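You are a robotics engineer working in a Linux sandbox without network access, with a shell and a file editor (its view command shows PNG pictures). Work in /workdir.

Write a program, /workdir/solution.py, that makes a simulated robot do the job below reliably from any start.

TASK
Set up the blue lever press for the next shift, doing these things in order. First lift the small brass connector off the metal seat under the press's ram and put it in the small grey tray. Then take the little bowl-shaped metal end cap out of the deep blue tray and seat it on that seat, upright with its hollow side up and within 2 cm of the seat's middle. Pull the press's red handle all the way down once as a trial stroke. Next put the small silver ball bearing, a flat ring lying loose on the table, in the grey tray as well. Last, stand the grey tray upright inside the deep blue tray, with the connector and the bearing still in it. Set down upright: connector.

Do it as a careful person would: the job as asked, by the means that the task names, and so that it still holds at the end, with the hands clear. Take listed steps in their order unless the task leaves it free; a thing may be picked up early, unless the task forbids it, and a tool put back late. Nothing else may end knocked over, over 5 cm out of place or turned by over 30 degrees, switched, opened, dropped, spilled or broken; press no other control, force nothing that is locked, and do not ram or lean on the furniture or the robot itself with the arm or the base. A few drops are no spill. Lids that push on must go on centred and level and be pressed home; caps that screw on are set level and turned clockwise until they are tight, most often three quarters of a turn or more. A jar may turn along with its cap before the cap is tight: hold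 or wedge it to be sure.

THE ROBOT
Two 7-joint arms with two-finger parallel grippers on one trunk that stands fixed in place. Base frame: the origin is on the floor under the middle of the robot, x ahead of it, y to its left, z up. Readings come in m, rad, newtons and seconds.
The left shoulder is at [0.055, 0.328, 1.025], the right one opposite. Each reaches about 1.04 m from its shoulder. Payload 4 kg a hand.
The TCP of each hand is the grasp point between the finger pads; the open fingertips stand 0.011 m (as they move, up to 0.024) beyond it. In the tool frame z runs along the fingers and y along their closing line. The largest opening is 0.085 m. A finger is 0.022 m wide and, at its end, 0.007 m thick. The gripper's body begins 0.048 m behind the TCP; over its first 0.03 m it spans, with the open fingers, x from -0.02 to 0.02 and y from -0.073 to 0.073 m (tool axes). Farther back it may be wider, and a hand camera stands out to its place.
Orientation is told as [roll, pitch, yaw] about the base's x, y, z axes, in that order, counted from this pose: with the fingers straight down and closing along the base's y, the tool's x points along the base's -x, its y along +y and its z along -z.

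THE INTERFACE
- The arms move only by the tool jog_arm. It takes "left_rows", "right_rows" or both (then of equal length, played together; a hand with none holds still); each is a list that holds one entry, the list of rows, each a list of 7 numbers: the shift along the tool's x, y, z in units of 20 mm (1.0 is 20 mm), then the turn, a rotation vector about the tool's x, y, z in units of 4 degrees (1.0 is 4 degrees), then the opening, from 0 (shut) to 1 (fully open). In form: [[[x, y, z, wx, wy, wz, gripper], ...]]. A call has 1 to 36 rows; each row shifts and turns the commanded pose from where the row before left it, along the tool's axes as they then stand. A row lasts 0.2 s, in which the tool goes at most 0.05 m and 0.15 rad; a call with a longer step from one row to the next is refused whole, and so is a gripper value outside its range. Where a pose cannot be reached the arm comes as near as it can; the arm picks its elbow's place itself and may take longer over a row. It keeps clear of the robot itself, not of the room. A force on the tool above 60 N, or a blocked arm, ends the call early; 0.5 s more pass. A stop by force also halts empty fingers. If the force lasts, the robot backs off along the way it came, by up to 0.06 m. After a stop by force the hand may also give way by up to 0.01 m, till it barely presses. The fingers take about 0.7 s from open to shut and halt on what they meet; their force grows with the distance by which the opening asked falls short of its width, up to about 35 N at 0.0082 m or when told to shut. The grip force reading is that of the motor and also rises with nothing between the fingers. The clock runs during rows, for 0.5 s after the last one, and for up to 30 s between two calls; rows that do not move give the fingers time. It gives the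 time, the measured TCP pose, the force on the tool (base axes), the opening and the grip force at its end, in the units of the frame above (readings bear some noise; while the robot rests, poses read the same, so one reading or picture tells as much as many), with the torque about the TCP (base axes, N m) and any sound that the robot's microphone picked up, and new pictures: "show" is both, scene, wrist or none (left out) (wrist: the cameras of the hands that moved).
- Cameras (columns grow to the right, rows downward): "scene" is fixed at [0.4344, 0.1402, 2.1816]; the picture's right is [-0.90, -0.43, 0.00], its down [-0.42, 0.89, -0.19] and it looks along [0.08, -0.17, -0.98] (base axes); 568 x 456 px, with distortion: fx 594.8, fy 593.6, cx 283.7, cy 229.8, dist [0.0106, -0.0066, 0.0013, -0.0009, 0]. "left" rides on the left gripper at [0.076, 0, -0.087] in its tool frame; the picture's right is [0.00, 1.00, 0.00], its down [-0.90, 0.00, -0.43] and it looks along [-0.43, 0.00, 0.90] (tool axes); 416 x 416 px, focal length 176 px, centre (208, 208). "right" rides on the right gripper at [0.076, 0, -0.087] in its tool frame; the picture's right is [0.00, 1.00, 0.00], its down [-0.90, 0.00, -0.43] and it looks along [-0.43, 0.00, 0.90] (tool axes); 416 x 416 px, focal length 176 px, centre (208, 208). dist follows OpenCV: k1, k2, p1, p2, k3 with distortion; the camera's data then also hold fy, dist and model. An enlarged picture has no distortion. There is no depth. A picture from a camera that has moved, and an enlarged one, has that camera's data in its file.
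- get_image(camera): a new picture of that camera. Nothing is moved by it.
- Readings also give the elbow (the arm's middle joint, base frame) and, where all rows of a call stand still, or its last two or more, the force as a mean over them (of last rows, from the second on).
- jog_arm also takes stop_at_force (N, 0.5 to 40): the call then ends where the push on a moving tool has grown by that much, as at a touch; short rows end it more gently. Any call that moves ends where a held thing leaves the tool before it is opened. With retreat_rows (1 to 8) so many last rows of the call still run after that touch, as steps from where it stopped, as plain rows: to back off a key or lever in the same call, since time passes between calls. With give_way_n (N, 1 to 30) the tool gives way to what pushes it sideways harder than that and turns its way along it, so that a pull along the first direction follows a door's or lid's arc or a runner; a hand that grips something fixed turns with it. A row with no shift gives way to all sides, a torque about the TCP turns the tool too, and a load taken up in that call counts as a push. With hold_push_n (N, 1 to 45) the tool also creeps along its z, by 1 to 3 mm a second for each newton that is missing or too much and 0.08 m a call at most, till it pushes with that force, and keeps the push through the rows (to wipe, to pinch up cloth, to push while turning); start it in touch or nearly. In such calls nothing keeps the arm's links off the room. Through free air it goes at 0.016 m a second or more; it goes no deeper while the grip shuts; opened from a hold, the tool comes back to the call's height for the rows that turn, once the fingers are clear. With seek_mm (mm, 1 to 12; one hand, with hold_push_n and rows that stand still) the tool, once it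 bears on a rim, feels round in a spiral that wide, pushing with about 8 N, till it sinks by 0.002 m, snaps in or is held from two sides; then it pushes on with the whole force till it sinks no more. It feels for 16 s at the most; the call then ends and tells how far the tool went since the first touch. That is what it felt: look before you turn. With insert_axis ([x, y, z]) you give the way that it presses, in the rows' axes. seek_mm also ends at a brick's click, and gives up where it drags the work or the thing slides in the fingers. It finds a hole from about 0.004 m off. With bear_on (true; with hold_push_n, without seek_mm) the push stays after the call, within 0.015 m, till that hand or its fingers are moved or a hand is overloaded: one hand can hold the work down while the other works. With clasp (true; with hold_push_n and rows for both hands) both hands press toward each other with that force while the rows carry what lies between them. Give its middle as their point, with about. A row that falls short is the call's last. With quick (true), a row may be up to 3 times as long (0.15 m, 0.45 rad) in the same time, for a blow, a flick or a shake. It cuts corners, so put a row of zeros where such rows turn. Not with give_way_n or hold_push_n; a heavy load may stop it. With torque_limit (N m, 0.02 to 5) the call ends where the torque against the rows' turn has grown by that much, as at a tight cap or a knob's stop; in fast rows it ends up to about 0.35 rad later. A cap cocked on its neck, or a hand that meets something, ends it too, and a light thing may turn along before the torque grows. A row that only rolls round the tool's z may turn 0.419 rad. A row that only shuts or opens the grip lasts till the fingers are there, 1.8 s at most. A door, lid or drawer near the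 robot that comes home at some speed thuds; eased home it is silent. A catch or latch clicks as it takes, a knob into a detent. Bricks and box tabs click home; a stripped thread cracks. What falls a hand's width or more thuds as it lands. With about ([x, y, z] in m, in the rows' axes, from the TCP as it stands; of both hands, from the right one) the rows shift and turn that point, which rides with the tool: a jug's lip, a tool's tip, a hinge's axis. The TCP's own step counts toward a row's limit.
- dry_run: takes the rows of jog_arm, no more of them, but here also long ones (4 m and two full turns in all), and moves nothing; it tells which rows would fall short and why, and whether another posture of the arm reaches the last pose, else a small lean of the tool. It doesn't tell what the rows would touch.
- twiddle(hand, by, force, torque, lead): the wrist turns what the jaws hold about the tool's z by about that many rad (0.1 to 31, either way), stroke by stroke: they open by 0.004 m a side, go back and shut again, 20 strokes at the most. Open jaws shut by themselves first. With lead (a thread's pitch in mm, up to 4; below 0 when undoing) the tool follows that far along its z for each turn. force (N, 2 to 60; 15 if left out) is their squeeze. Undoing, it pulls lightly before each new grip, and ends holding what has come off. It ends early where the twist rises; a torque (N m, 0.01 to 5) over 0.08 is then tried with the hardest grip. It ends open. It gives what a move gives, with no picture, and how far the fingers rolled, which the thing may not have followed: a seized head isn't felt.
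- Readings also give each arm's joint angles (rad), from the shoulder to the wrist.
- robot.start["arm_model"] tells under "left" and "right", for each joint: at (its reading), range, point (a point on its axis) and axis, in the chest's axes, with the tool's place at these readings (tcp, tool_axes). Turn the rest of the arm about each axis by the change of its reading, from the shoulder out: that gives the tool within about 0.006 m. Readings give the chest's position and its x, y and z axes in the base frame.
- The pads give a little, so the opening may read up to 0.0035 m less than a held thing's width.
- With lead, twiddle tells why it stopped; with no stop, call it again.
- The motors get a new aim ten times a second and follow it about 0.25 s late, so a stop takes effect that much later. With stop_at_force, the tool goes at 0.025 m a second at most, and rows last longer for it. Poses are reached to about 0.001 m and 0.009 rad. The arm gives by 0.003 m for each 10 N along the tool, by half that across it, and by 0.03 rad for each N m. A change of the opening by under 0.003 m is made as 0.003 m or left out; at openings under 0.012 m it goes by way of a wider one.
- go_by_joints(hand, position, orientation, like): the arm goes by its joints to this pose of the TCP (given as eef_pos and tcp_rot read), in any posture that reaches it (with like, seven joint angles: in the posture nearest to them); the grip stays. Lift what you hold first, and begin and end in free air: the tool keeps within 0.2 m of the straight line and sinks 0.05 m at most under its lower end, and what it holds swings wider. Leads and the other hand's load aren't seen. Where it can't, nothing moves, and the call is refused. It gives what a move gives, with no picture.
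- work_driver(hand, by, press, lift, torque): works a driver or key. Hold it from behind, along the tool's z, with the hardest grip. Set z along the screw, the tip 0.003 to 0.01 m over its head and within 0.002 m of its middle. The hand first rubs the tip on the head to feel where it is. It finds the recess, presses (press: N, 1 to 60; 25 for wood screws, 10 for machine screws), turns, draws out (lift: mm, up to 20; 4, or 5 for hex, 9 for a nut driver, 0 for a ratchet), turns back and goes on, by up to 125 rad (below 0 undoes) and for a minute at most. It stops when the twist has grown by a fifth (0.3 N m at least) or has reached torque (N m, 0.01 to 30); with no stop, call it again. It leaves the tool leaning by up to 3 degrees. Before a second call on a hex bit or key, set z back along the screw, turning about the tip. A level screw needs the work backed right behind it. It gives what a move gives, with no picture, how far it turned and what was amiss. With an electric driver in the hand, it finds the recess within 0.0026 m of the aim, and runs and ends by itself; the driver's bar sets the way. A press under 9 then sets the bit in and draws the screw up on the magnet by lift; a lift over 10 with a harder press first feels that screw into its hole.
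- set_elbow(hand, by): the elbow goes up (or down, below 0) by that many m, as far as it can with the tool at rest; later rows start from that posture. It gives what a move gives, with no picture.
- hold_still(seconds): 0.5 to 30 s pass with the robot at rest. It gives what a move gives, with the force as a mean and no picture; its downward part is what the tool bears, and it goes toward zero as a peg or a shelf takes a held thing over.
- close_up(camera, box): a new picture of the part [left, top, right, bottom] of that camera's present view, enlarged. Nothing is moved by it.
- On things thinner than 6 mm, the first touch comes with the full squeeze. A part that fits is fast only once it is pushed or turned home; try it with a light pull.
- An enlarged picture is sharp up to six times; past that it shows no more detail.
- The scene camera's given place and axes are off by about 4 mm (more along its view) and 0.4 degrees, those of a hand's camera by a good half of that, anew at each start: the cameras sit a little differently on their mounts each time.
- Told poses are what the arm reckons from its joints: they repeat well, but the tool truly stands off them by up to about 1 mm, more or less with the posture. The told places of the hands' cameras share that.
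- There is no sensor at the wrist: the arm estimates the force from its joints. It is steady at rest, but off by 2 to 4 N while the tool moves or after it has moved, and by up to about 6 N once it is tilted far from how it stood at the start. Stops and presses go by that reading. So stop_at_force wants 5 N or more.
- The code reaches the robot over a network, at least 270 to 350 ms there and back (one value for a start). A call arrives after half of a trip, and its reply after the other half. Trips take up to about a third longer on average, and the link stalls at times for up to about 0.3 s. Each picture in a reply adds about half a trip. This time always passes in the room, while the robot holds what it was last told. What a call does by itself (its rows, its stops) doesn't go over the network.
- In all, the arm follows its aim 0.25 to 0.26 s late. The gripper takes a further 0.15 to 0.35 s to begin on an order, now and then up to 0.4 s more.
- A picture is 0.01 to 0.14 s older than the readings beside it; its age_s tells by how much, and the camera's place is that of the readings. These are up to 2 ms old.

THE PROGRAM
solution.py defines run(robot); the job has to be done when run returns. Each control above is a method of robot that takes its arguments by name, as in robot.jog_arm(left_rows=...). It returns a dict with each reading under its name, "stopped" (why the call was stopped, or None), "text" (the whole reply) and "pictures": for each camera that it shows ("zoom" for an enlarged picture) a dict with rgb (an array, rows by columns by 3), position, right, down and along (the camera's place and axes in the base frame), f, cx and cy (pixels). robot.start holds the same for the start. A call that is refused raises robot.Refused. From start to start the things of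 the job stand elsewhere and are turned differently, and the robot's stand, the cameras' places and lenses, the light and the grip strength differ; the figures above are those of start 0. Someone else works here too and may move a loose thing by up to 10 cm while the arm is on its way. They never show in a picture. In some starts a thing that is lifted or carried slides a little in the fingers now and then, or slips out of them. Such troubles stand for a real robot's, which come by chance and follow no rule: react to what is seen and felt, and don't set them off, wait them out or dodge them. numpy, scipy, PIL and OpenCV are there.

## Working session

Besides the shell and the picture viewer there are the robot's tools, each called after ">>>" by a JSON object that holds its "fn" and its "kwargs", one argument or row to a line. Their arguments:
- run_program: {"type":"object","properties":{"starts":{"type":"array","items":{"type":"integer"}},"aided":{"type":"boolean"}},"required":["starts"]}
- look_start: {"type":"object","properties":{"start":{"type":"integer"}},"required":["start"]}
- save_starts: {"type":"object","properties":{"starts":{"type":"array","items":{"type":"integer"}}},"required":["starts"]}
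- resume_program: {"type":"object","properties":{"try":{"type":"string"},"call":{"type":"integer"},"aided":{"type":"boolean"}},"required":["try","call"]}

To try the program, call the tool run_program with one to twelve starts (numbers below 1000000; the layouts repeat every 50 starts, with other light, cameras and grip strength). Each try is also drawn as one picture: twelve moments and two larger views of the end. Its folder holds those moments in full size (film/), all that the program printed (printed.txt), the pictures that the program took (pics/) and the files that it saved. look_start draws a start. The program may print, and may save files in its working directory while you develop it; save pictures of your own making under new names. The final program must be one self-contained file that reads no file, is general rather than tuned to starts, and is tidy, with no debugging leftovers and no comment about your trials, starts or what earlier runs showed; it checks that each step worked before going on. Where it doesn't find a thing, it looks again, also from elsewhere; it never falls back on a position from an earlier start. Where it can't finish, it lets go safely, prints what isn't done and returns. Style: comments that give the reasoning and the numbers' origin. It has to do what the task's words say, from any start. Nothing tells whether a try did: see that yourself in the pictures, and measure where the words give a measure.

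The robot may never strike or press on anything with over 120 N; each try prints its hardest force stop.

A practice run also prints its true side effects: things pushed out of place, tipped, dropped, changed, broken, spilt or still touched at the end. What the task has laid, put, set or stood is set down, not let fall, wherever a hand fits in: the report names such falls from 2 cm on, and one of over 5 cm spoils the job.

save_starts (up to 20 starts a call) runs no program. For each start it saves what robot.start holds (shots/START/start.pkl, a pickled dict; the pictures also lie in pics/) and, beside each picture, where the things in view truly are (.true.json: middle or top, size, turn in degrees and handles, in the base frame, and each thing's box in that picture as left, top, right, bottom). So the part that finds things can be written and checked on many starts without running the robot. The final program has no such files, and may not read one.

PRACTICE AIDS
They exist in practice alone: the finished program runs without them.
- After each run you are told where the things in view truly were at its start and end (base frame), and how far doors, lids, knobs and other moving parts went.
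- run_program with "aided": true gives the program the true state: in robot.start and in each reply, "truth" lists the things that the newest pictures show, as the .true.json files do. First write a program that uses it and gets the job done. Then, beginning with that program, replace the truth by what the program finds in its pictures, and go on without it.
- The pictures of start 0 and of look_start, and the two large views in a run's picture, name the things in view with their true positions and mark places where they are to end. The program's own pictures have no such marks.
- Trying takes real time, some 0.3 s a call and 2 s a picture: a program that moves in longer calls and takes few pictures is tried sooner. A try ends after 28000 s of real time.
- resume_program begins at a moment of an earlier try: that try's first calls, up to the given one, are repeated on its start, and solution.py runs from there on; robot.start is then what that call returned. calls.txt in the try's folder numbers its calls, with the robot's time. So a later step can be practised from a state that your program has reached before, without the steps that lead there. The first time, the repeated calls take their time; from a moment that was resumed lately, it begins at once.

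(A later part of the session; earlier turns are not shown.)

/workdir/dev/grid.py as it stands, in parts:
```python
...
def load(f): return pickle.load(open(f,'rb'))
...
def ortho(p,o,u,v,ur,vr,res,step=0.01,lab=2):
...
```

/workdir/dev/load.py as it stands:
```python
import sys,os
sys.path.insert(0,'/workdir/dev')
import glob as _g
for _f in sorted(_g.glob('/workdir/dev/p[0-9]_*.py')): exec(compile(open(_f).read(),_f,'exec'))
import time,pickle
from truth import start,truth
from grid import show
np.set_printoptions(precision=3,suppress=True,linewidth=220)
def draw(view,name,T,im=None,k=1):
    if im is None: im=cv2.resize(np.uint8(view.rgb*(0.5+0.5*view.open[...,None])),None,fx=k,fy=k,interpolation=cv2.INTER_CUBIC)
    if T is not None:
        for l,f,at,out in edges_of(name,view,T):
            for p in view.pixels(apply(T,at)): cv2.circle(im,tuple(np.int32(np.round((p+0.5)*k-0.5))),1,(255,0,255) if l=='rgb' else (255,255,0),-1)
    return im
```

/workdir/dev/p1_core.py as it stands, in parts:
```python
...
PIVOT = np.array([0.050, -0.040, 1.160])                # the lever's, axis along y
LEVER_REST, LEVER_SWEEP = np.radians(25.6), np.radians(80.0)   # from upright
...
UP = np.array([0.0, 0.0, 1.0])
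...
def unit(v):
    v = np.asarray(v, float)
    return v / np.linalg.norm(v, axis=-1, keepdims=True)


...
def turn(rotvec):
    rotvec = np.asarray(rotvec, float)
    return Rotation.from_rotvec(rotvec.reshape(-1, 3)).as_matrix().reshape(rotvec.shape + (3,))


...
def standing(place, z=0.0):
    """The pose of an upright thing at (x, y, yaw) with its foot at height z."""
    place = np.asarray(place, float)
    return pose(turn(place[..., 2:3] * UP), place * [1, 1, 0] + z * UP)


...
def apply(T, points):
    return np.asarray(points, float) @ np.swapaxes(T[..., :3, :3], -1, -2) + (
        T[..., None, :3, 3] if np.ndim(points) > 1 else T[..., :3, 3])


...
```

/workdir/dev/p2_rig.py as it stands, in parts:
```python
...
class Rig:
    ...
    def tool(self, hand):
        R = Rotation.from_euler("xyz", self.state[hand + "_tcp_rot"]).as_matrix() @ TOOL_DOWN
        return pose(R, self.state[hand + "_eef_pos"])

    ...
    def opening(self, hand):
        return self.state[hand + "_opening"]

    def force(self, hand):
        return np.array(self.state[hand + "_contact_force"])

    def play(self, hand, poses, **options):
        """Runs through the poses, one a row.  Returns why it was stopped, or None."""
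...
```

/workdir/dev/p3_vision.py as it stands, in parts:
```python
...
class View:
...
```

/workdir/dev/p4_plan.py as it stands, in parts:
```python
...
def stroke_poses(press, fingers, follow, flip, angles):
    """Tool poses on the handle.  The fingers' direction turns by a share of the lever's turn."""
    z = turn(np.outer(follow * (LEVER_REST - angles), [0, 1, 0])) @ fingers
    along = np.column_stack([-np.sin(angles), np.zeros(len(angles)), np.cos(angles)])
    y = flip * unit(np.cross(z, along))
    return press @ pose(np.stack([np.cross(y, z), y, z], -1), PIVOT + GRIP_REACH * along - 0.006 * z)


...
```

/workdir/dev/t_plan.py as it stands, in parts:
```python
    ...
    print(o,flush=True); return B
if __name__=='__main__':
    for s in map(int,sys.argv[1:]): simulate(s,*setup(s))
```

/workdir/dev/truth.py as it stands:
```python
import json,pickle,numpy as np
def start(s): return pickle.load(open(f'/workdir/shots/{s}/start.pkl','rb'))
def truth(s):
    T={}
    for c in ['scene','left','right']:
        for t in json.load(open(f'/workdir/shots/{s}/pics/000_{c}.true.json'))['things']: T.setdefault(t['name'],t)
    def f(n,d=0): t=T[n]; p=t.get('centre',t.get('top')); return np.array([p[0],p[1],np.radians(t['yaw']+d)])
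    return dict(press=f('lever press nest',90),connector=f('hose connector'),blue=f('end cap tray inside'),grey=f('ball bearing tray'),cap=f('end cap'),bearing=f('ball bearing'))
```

View /workdir/runs/007_start0/film.png

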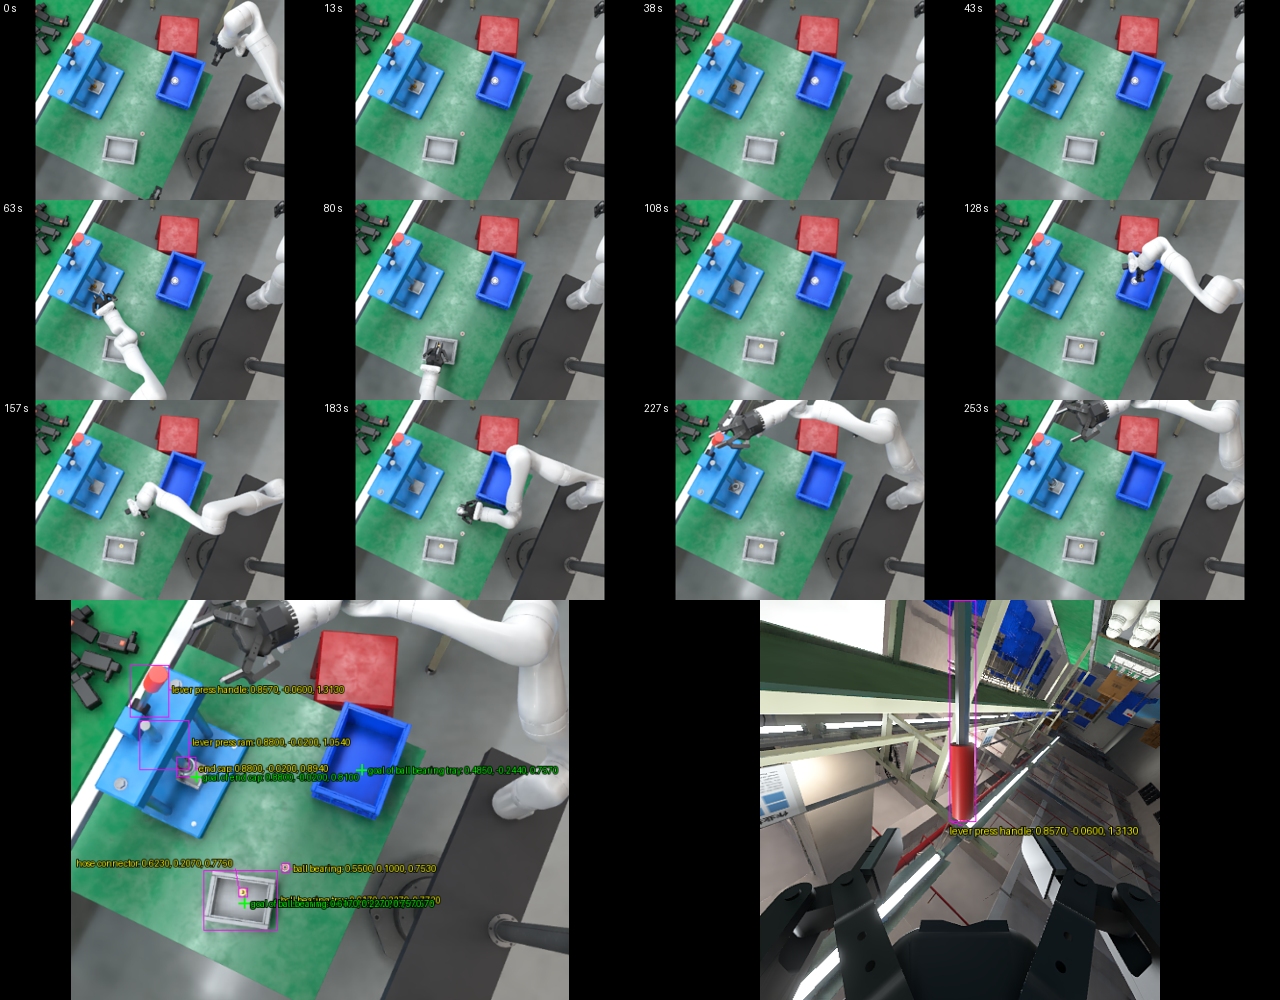

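```bash
cd /workdir/dev && sed -n 104,118p ../runs/007_start0/calls.txt; cat > x2.py <<'EOF'

import pickle
np.set_printoptions(precision=4,suppress=True,linewidth=200)
def run(robot):
    st=pickle.load(open('/workdir/shots/0/start.pkl','rb'))
    print([k for k in robot.start])
    class R: pass
    r=R(); r.start={**st,**robot.start}
    rig=Rig(r); rig.robot=robot; h='right'; rig.asked[h]=0
    P=standing([0.8818,-0.0192,0.0]); T=rig.tool(h)
    z=T[:3,2]
    best=min(((turn(side*UP)@[np.cos(dip),0,-np.sin(dip)],0.0,f) for side in np.radians([-75,-60,-45,45,60,75]) for dip in np.radians([-15,0,15]) for f in (1,-1)),key=lambda s:np.abs(stroke_poses(P,*s,np.array([LEVER_REST]))[0]-T).sum())
    print(best)
    arc=lambda *d: stroke_poses(P,*best,LEVER_REST+np.radians(np.arange(*d)))
    def show(tag):
        tr={t['name']:t for t in robot.get_image(camera='scene')['truth']}
        x,_,z=apply(np.linalg.inv(P)@rig.tool(h),0.006*UP)-PIVOT
        print(tag,'t',rig.state['t'],'swept %.1f'%np.degrees(np.arctan2(-x,z)-LEVER_REST),'F',rig.force(h),'op',rig.opening(h),[(k[-6:],tr[k].get('now'),tr[k]['centre'] if k=='end cap' else '') for k in ('lever press handle','lever press ram','end cap') if k in tr],[l for l in rig.state['text'].split('\n') if 'heard' in l])
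    rig.play(h,arc(2,69,2)); show('68')
    at=68
    for top in (72,73,74,75,76,77,78,79,80):
        rig.play(h,arc(at+0.5,top+0.1,0.5)); show('down %.1f'%top)
        rig.play(h,arc(66,top,1.0)[::-1]); at=66; show('   up')
    for i in range(3):
        rig.state=robot.hold_still(seconds=10); show('wait')
EOF
cat p1_core.py p2_rig.py p3_vision.py p4_plan.py x2.py > ../solution.py
```

```text
104 209.1 s close_up
105 211.1 s jog_arm
106 214.0 s go_by_joints
107 216.5 s go_by_joints
108 219.3 s go_by_joints
109 222.0 s go_by_joints
110 224.7 s jog_arm
111 226.6 s jog_arm
112 234.3 s jog_arm
113 240.1 s jog_arm
114 247.2 s jog_arm
115 249.0 s jog_arm
116 251.7 s jog_arm
117 252.8 s jog_arm
```

>>> {"fn": "resume_program", "kwargs": {
  "try": "007_start0",
  "call": 111,
  "aided": true
}}

```text
start 0: the program ran to its end; ended at 348 s after 44 calls; force stops 0; side effects: arbor lever is still touched; picture: runs/008_start0/film.png
truly, at the start (base frame, m): hose connector middle [0.888, -0.017, 0.828], turned 18.0 degrees; ball bearing tray inside top [0.617, 0.227, 0.757], turned 17.0 degrees; end cap middle [0.513, -0.244, 0.765], turned 92.0 degrees; lever press nest top [0.88, -0.02, 0.81], turned -90.0 degrees; lever press handle middle [0.857, -0.06, 1.313], turned to -0.0 degrees (shut 0.0, open 80.0); ball bearing middle [0.55, 0.1, 0.753], turned 9.0 degrees; ball bearing tray middle [0.617, 0.227, 0.772], turned 17.0 degrees; end cap tray inside top [0.485, -0.244, 0.757], turned 94.0 degrees; end cap tray middle [0.485, -0.244, 0.805], turned 94.0 degrees
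truly, at the end (base frame, m): hose connector middle [0.623, 0.207, 0.775], turned -23.0 degrees; ball bearing tray inside top [0.617, 0.227, 0.757], turned 17.0 degrees; end cap middle [0.88, -0.02, 0.829], turned 105.0 degrees; lever press nest top [0.88, -0.02, 0.81], turned -90.0 degrees; lever press handle middle [0.76, -0.06, 1.157], turned to 65.2 degrees (shut 0.0, open 80.0); ball bearing middle [0.55, 0.1, 0.753], turned 9.0 degrees; ball bearing tray middle [0.617, 0.227, 0.772], turned 17.0 degrees; end cap tray inside top [0.485, -0.244, 0.757], turned 94.0 degrees; lever press ram middle [0.88, -0.02, 0.988], slid to 0.0652 (shut 0.0, open 0.08); end cap tray middle [0.485, -0.244, 0.805], turned 94.0 degrees
truly, parts that move: lever press handle turns from 0 (shut) to 80 (open) degrees: -0 at the start, -0 to 76.7 on the way, 65.2 at the end; lever press ram slides from 0 (shut) to 80 (open) mm: -0 at the start, -0 to 76.7 on the way, 65.2 at the end
, None, [0.881, -0.02, 0.818])] []
down 74.0 t 251.6 swept 73.4 F [-3.4  0.6  6.6] op 0.0277 [('handle', 73.4, ''), ('ss ram', 0.0734, ''), ('nd cap', None, [0.881, -0.02, 0.818])] []
   up t 254.6 swept 65.5 F [-1.5  1.6  7.4] op 0.0277 [('handle', 65.5, ''), ('ss ram', 0.0655, ''), ('nd cap', None, [0.881, -0.02, 0.818])] []
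down 75.0 t 259.6 swept 74.3 F [-0.3  1.6  7.7] op 0.0277 [('handle', 74.3, ''), ('ss ram', 0.0743, ''), ('nd cap', None, [0.881, -0.02, 0.818])] []
   up t 262.8 swept 65.5 F [-1.3  0.7  6.9] op 0.0277 [('handle', 65.5, ''), ('ss ram', 0.0655, ''), ('nd cap', None, [0.881, -0.02, 0.818])] []
down 76.0 t 268.3 swept 75.2 F [0.9 0.1 9.1] op 0.0277 [('handle', 75.2, ''), ('ss ram', 0.0752, ''), ('nd cap', None, [0.881, -0.02, 0.818])] []
   up t 271.6 swept 65.5 F [2.3 1.5 7.6] op 0.0277 [('handle', 65.5, ''), ('ss ram', 0.0655, ''), ('nd cap', None, [0.881, -0.02, 0.828])] []
down 77.0 t 277.4 swept 75.8 F [-0.7 -0.3 11.2] op 0.0277 [('handle', 75.9, ''), ('ss ram', 0.0759, ''), ('nd cap', None, [0.88, -0.02, 0.818])] []
   up t 281.1 swept 65.5 F [1.2 2.2 7. ] op 0.0277 [('handle', 65.4, ''), ('ss ram', 0.0654, ''), ('nd cap', None, [0.88, -0.02, 0.828])] []
down 78.0 t 287.2 swept 76.4 F [-2.7  0.  14. ] op 0.0277 [('handle', 76.4, ''), ('ss ram', 0.0764, ''), ('nd cap', None, [0.88, -0.02, 0.818])] ['heard: thud']
   up t 291.0 swept 65.4 F [0.2 1.8 5.9] op 0.0277 [('handle', 65.3, ''), ('ss ram', 0.0653, ''), ('nd cap', None, [0.88, -0.02, 0.829])] []
down 79.0 t 297.6 swept 76.6 F [ 0.4  0.3 20.2] op 0.0277 [('handle', 76.6, ''), ('ss ram', 0.0766, ''), ('nd cap', None, [0.88, -0.02, 0.818])] []
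   up t 301.6 swept 65.4 F [2.2 2.2 7.1] op 0.0277 [('handle', 65.3, ''), ('ss ram', 0.0653, ''), ('nd cap', None, [0.88, -0.02, 0.829])] []
down 80.0 t 308.6 swept 76.7 F [-5.1 -2.6 24.3] op 0.0281 [('handle', 76.7, ''), ('ss ram', 0.0767, ''), ('nd cap', None, [0.88, -0.02, 0.818])] []
   up t 312.9 swept 65.2 F [1.8 0.8 9.1] op 0.0277 [('handle', 65.1, ''), ('ss ram', 0.0651, ''), ('nd cap', None, [0.88, -0.02, 0.829])] []
wait t 324.3 swept 65.2 F [1.7 0.6 9.2] op 0.0277 [('handle', 65.1, ''), ('ss ram', 0.0651, ''), ('nd cap', None, [0.88, -0.02, 0.829])] []
wait t 335.6 swept 65.3 F [2.2 1.  9.7] op 0.0277 [('handle', 65.2, ''), ('ss ram', 0.0652, ''), ('nd cap', None, [0.88, -0.02, 0.829])] []
wait t 347.1 swept 65.3 F [2.4 0.8 9.5] op 0.0277 [('handle', 65.2, ''), ('ss ram', 0.0652, ''), ('nd cap', None, [0.88, -0.02, 0.829])] []
```

```bash
cd /workdir/dev && cat > logs.py <<'EOF'
from load import *
import glob
def rd(run):
    L=pickle.load(open(glob.glob(f'/workdir/runs/{run}*/log.pkl')[0],'rb'))
    for e in L: e['run']=run
    return L
def vw(e):
    v=View.__new__(View); v.__dict__.update(e['view']); v.rgb=np.float32(cv2.imdecode(v.rgb,1)); v.open=cv2.imdecode(v.open,0); v.layers={}; return v
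def tile(e,size=400,T='own',marks=True):
    v=vw(e); k=size/v.rgb.shape[0]; im=draw(v,e['name'],(e['T'] if isinstance(T,str) else T) if marks else None,k=k)
    cv2.putText(im,'%s #%d %s %.2f'%(e['run'],e['n'],e['name'],e['score']),(4,16),0,0.5,(255,255,255),3);cv2.putText(im,'%s #%d %s %.2f'%(e['run'],e['n'],e['name'],e['score']),(4,16),0,0.5,(0,0,0),1); return im
if __name__=='__main__':
    L=rd(sys.argv[1]); ns=set(map(int,sys.argv[2:]))
    show([tile(e) for e in L if e['n'] in ns and e['T'] is not None],4)
EOF
python logs.py 007 13 14 18 30 33 48 59 81 90 91 93 94 102 103 41 22
```

```text
(no output)
```

View /workdir/m.png

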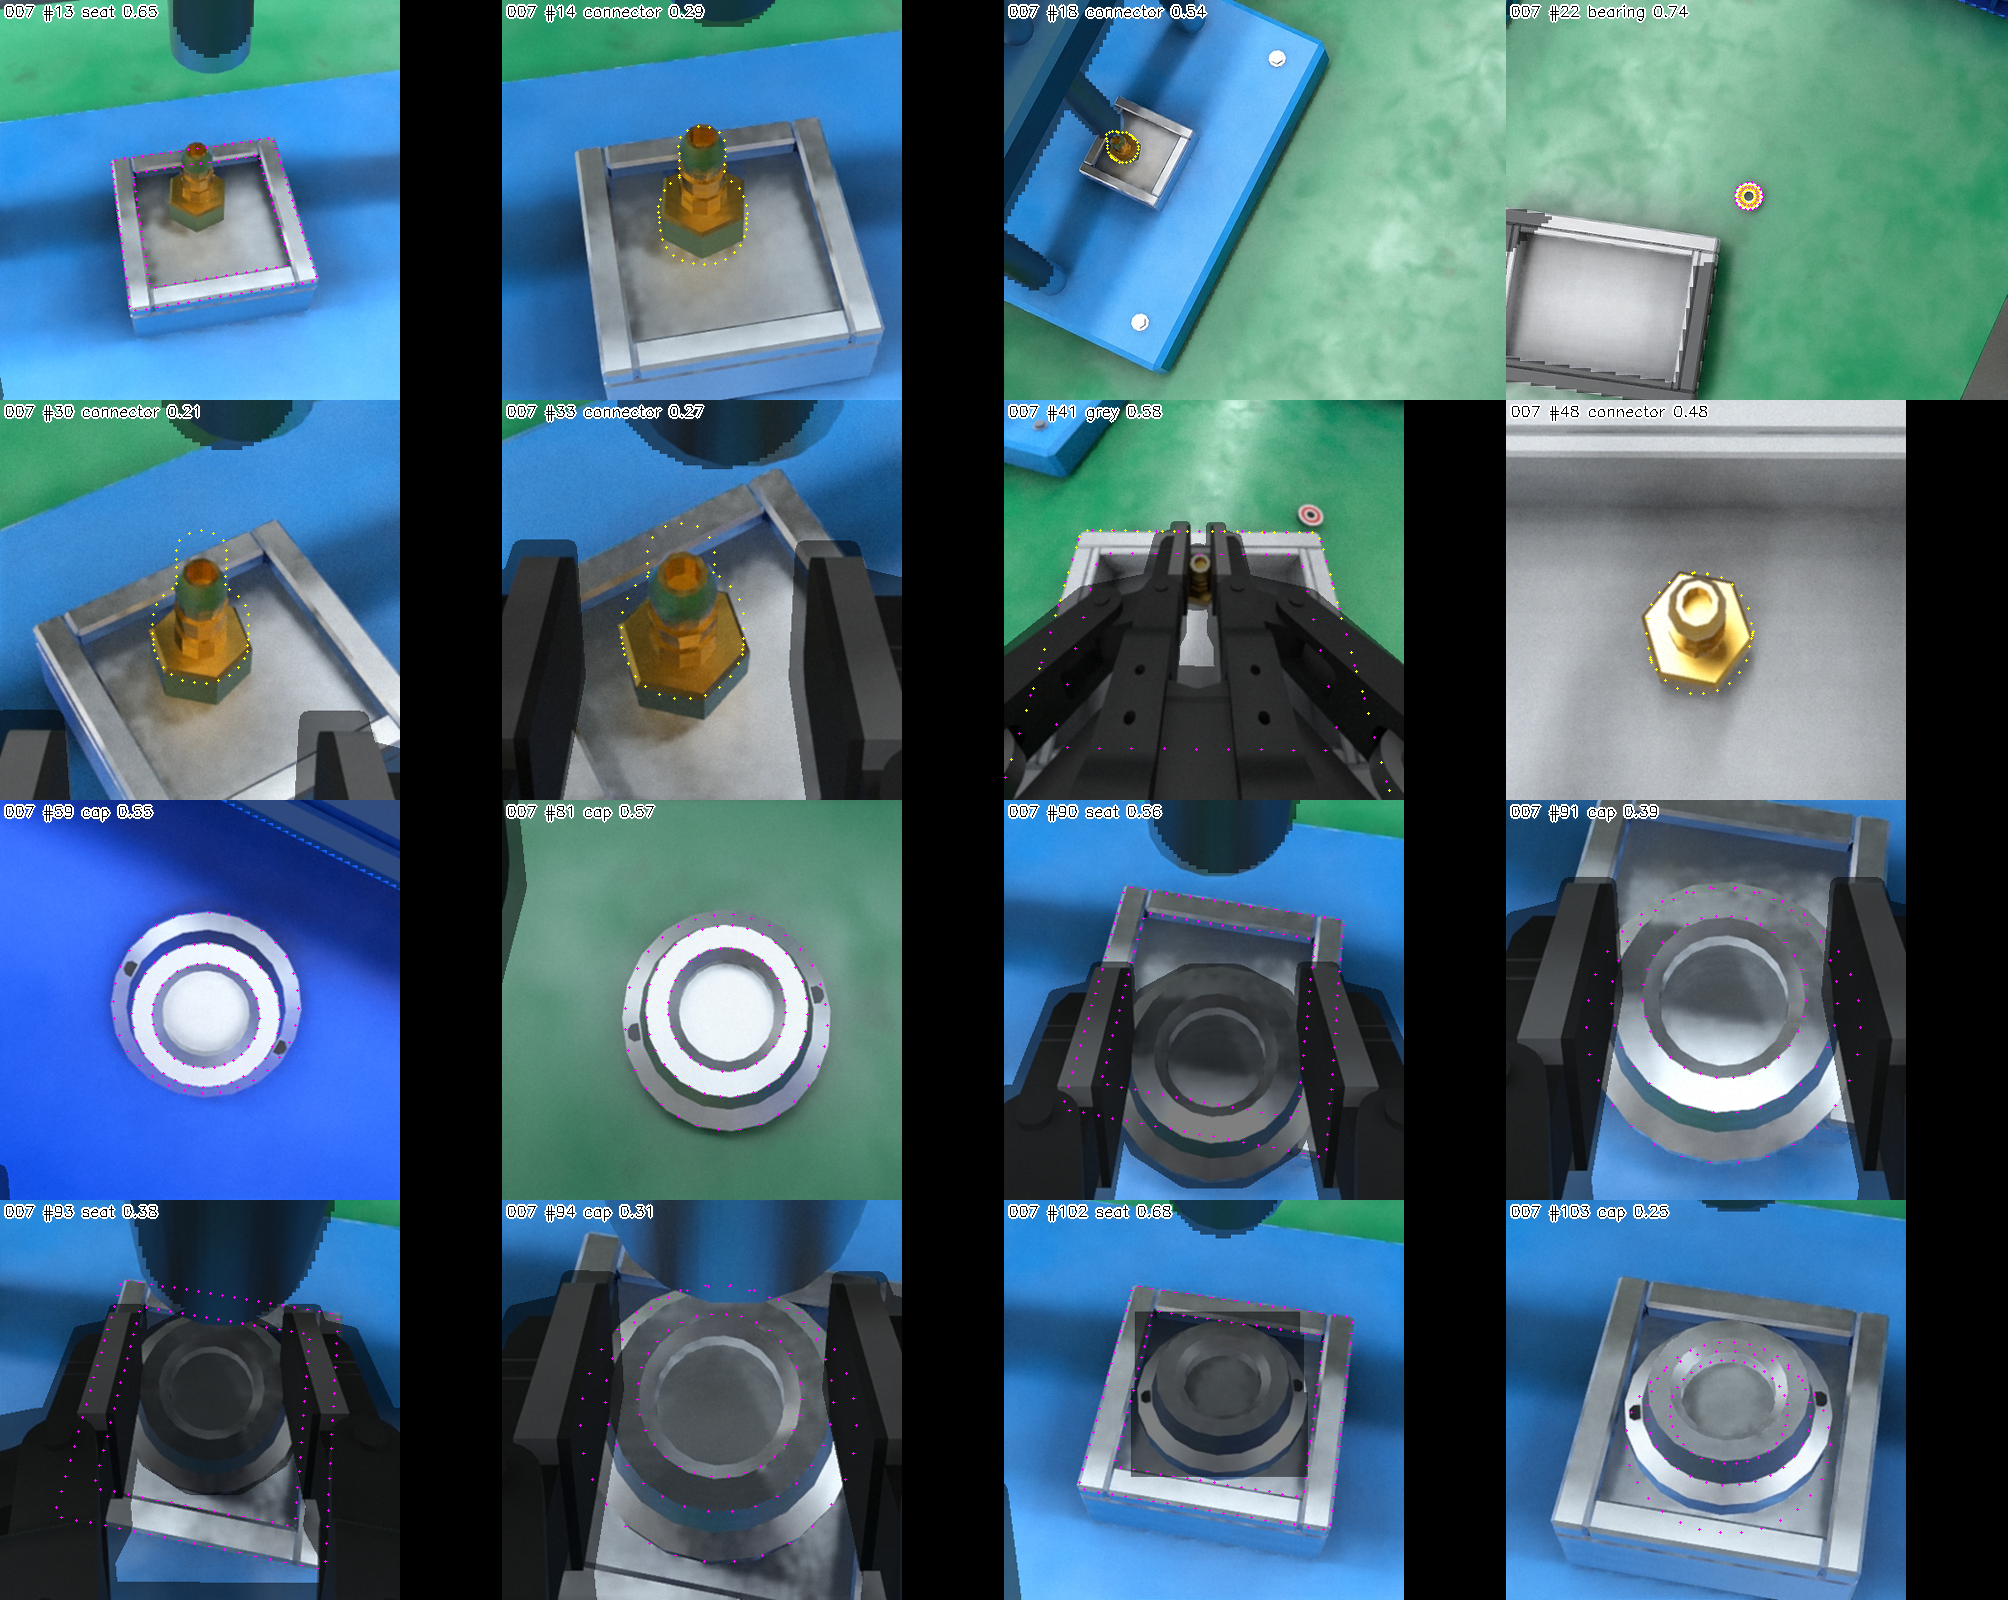

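```bash
cd /workdir/dev && cat > t_prof.py <<'EOF'
from logs import *
from grid import ortho,load
ims=[]
for f in ['b2','b4']:
    p=load(f'/workdir/runs/004_start0/{f}.pkl'); c=np.array([0.888,-0.017,0.81]); d=c-p['position']; u=unit(np.cross(d,UP))
    print(f,p['f'],np.degrees(np.arctan2(-d[2],np.hypot(*d[:2]))))
    ims.append(ortho(p,c,u,UP,(-0.02,0.02),(-0.008,0.042),0.0001,0.002,2))
L=rd('007')
for n in (81,94,103):
    e=[e for e in L if e['n']==n and e['name']=='cap'][0]; v=vw(e)
    p=dict(rgb=np.uint8(v.rgb),position=v.origin,right=v.axes[0],down=v.axes[1],along=v.axes[2],f=v.focal[0],cx=v.centre[0]+.5,cy=v.centre[1]+.5)
    c=e['T'][:3,3].copy()
    if n==103: c[:2]=[0.8828,-0.0192]
    d=c-v.origin; print(n,np.degrees(np.arctan2(-d[2],np.hypot(*d[:2])))); f=unit(d*[1,1,0])
    ims.append(ortho(p,c+0.016*UP,np.cross(f,UP),f,(-0.028,0.028),(-0.034,0.024),0.0001,0.002,2))
show(ims,3)
EOF
python t_prof.py
```

```text
b2 906.2 14.63482416527052
b4 953.3 8.86101189174011
81 81.8406830598379
94 75.7713507204836
103 62.12706158125222
```

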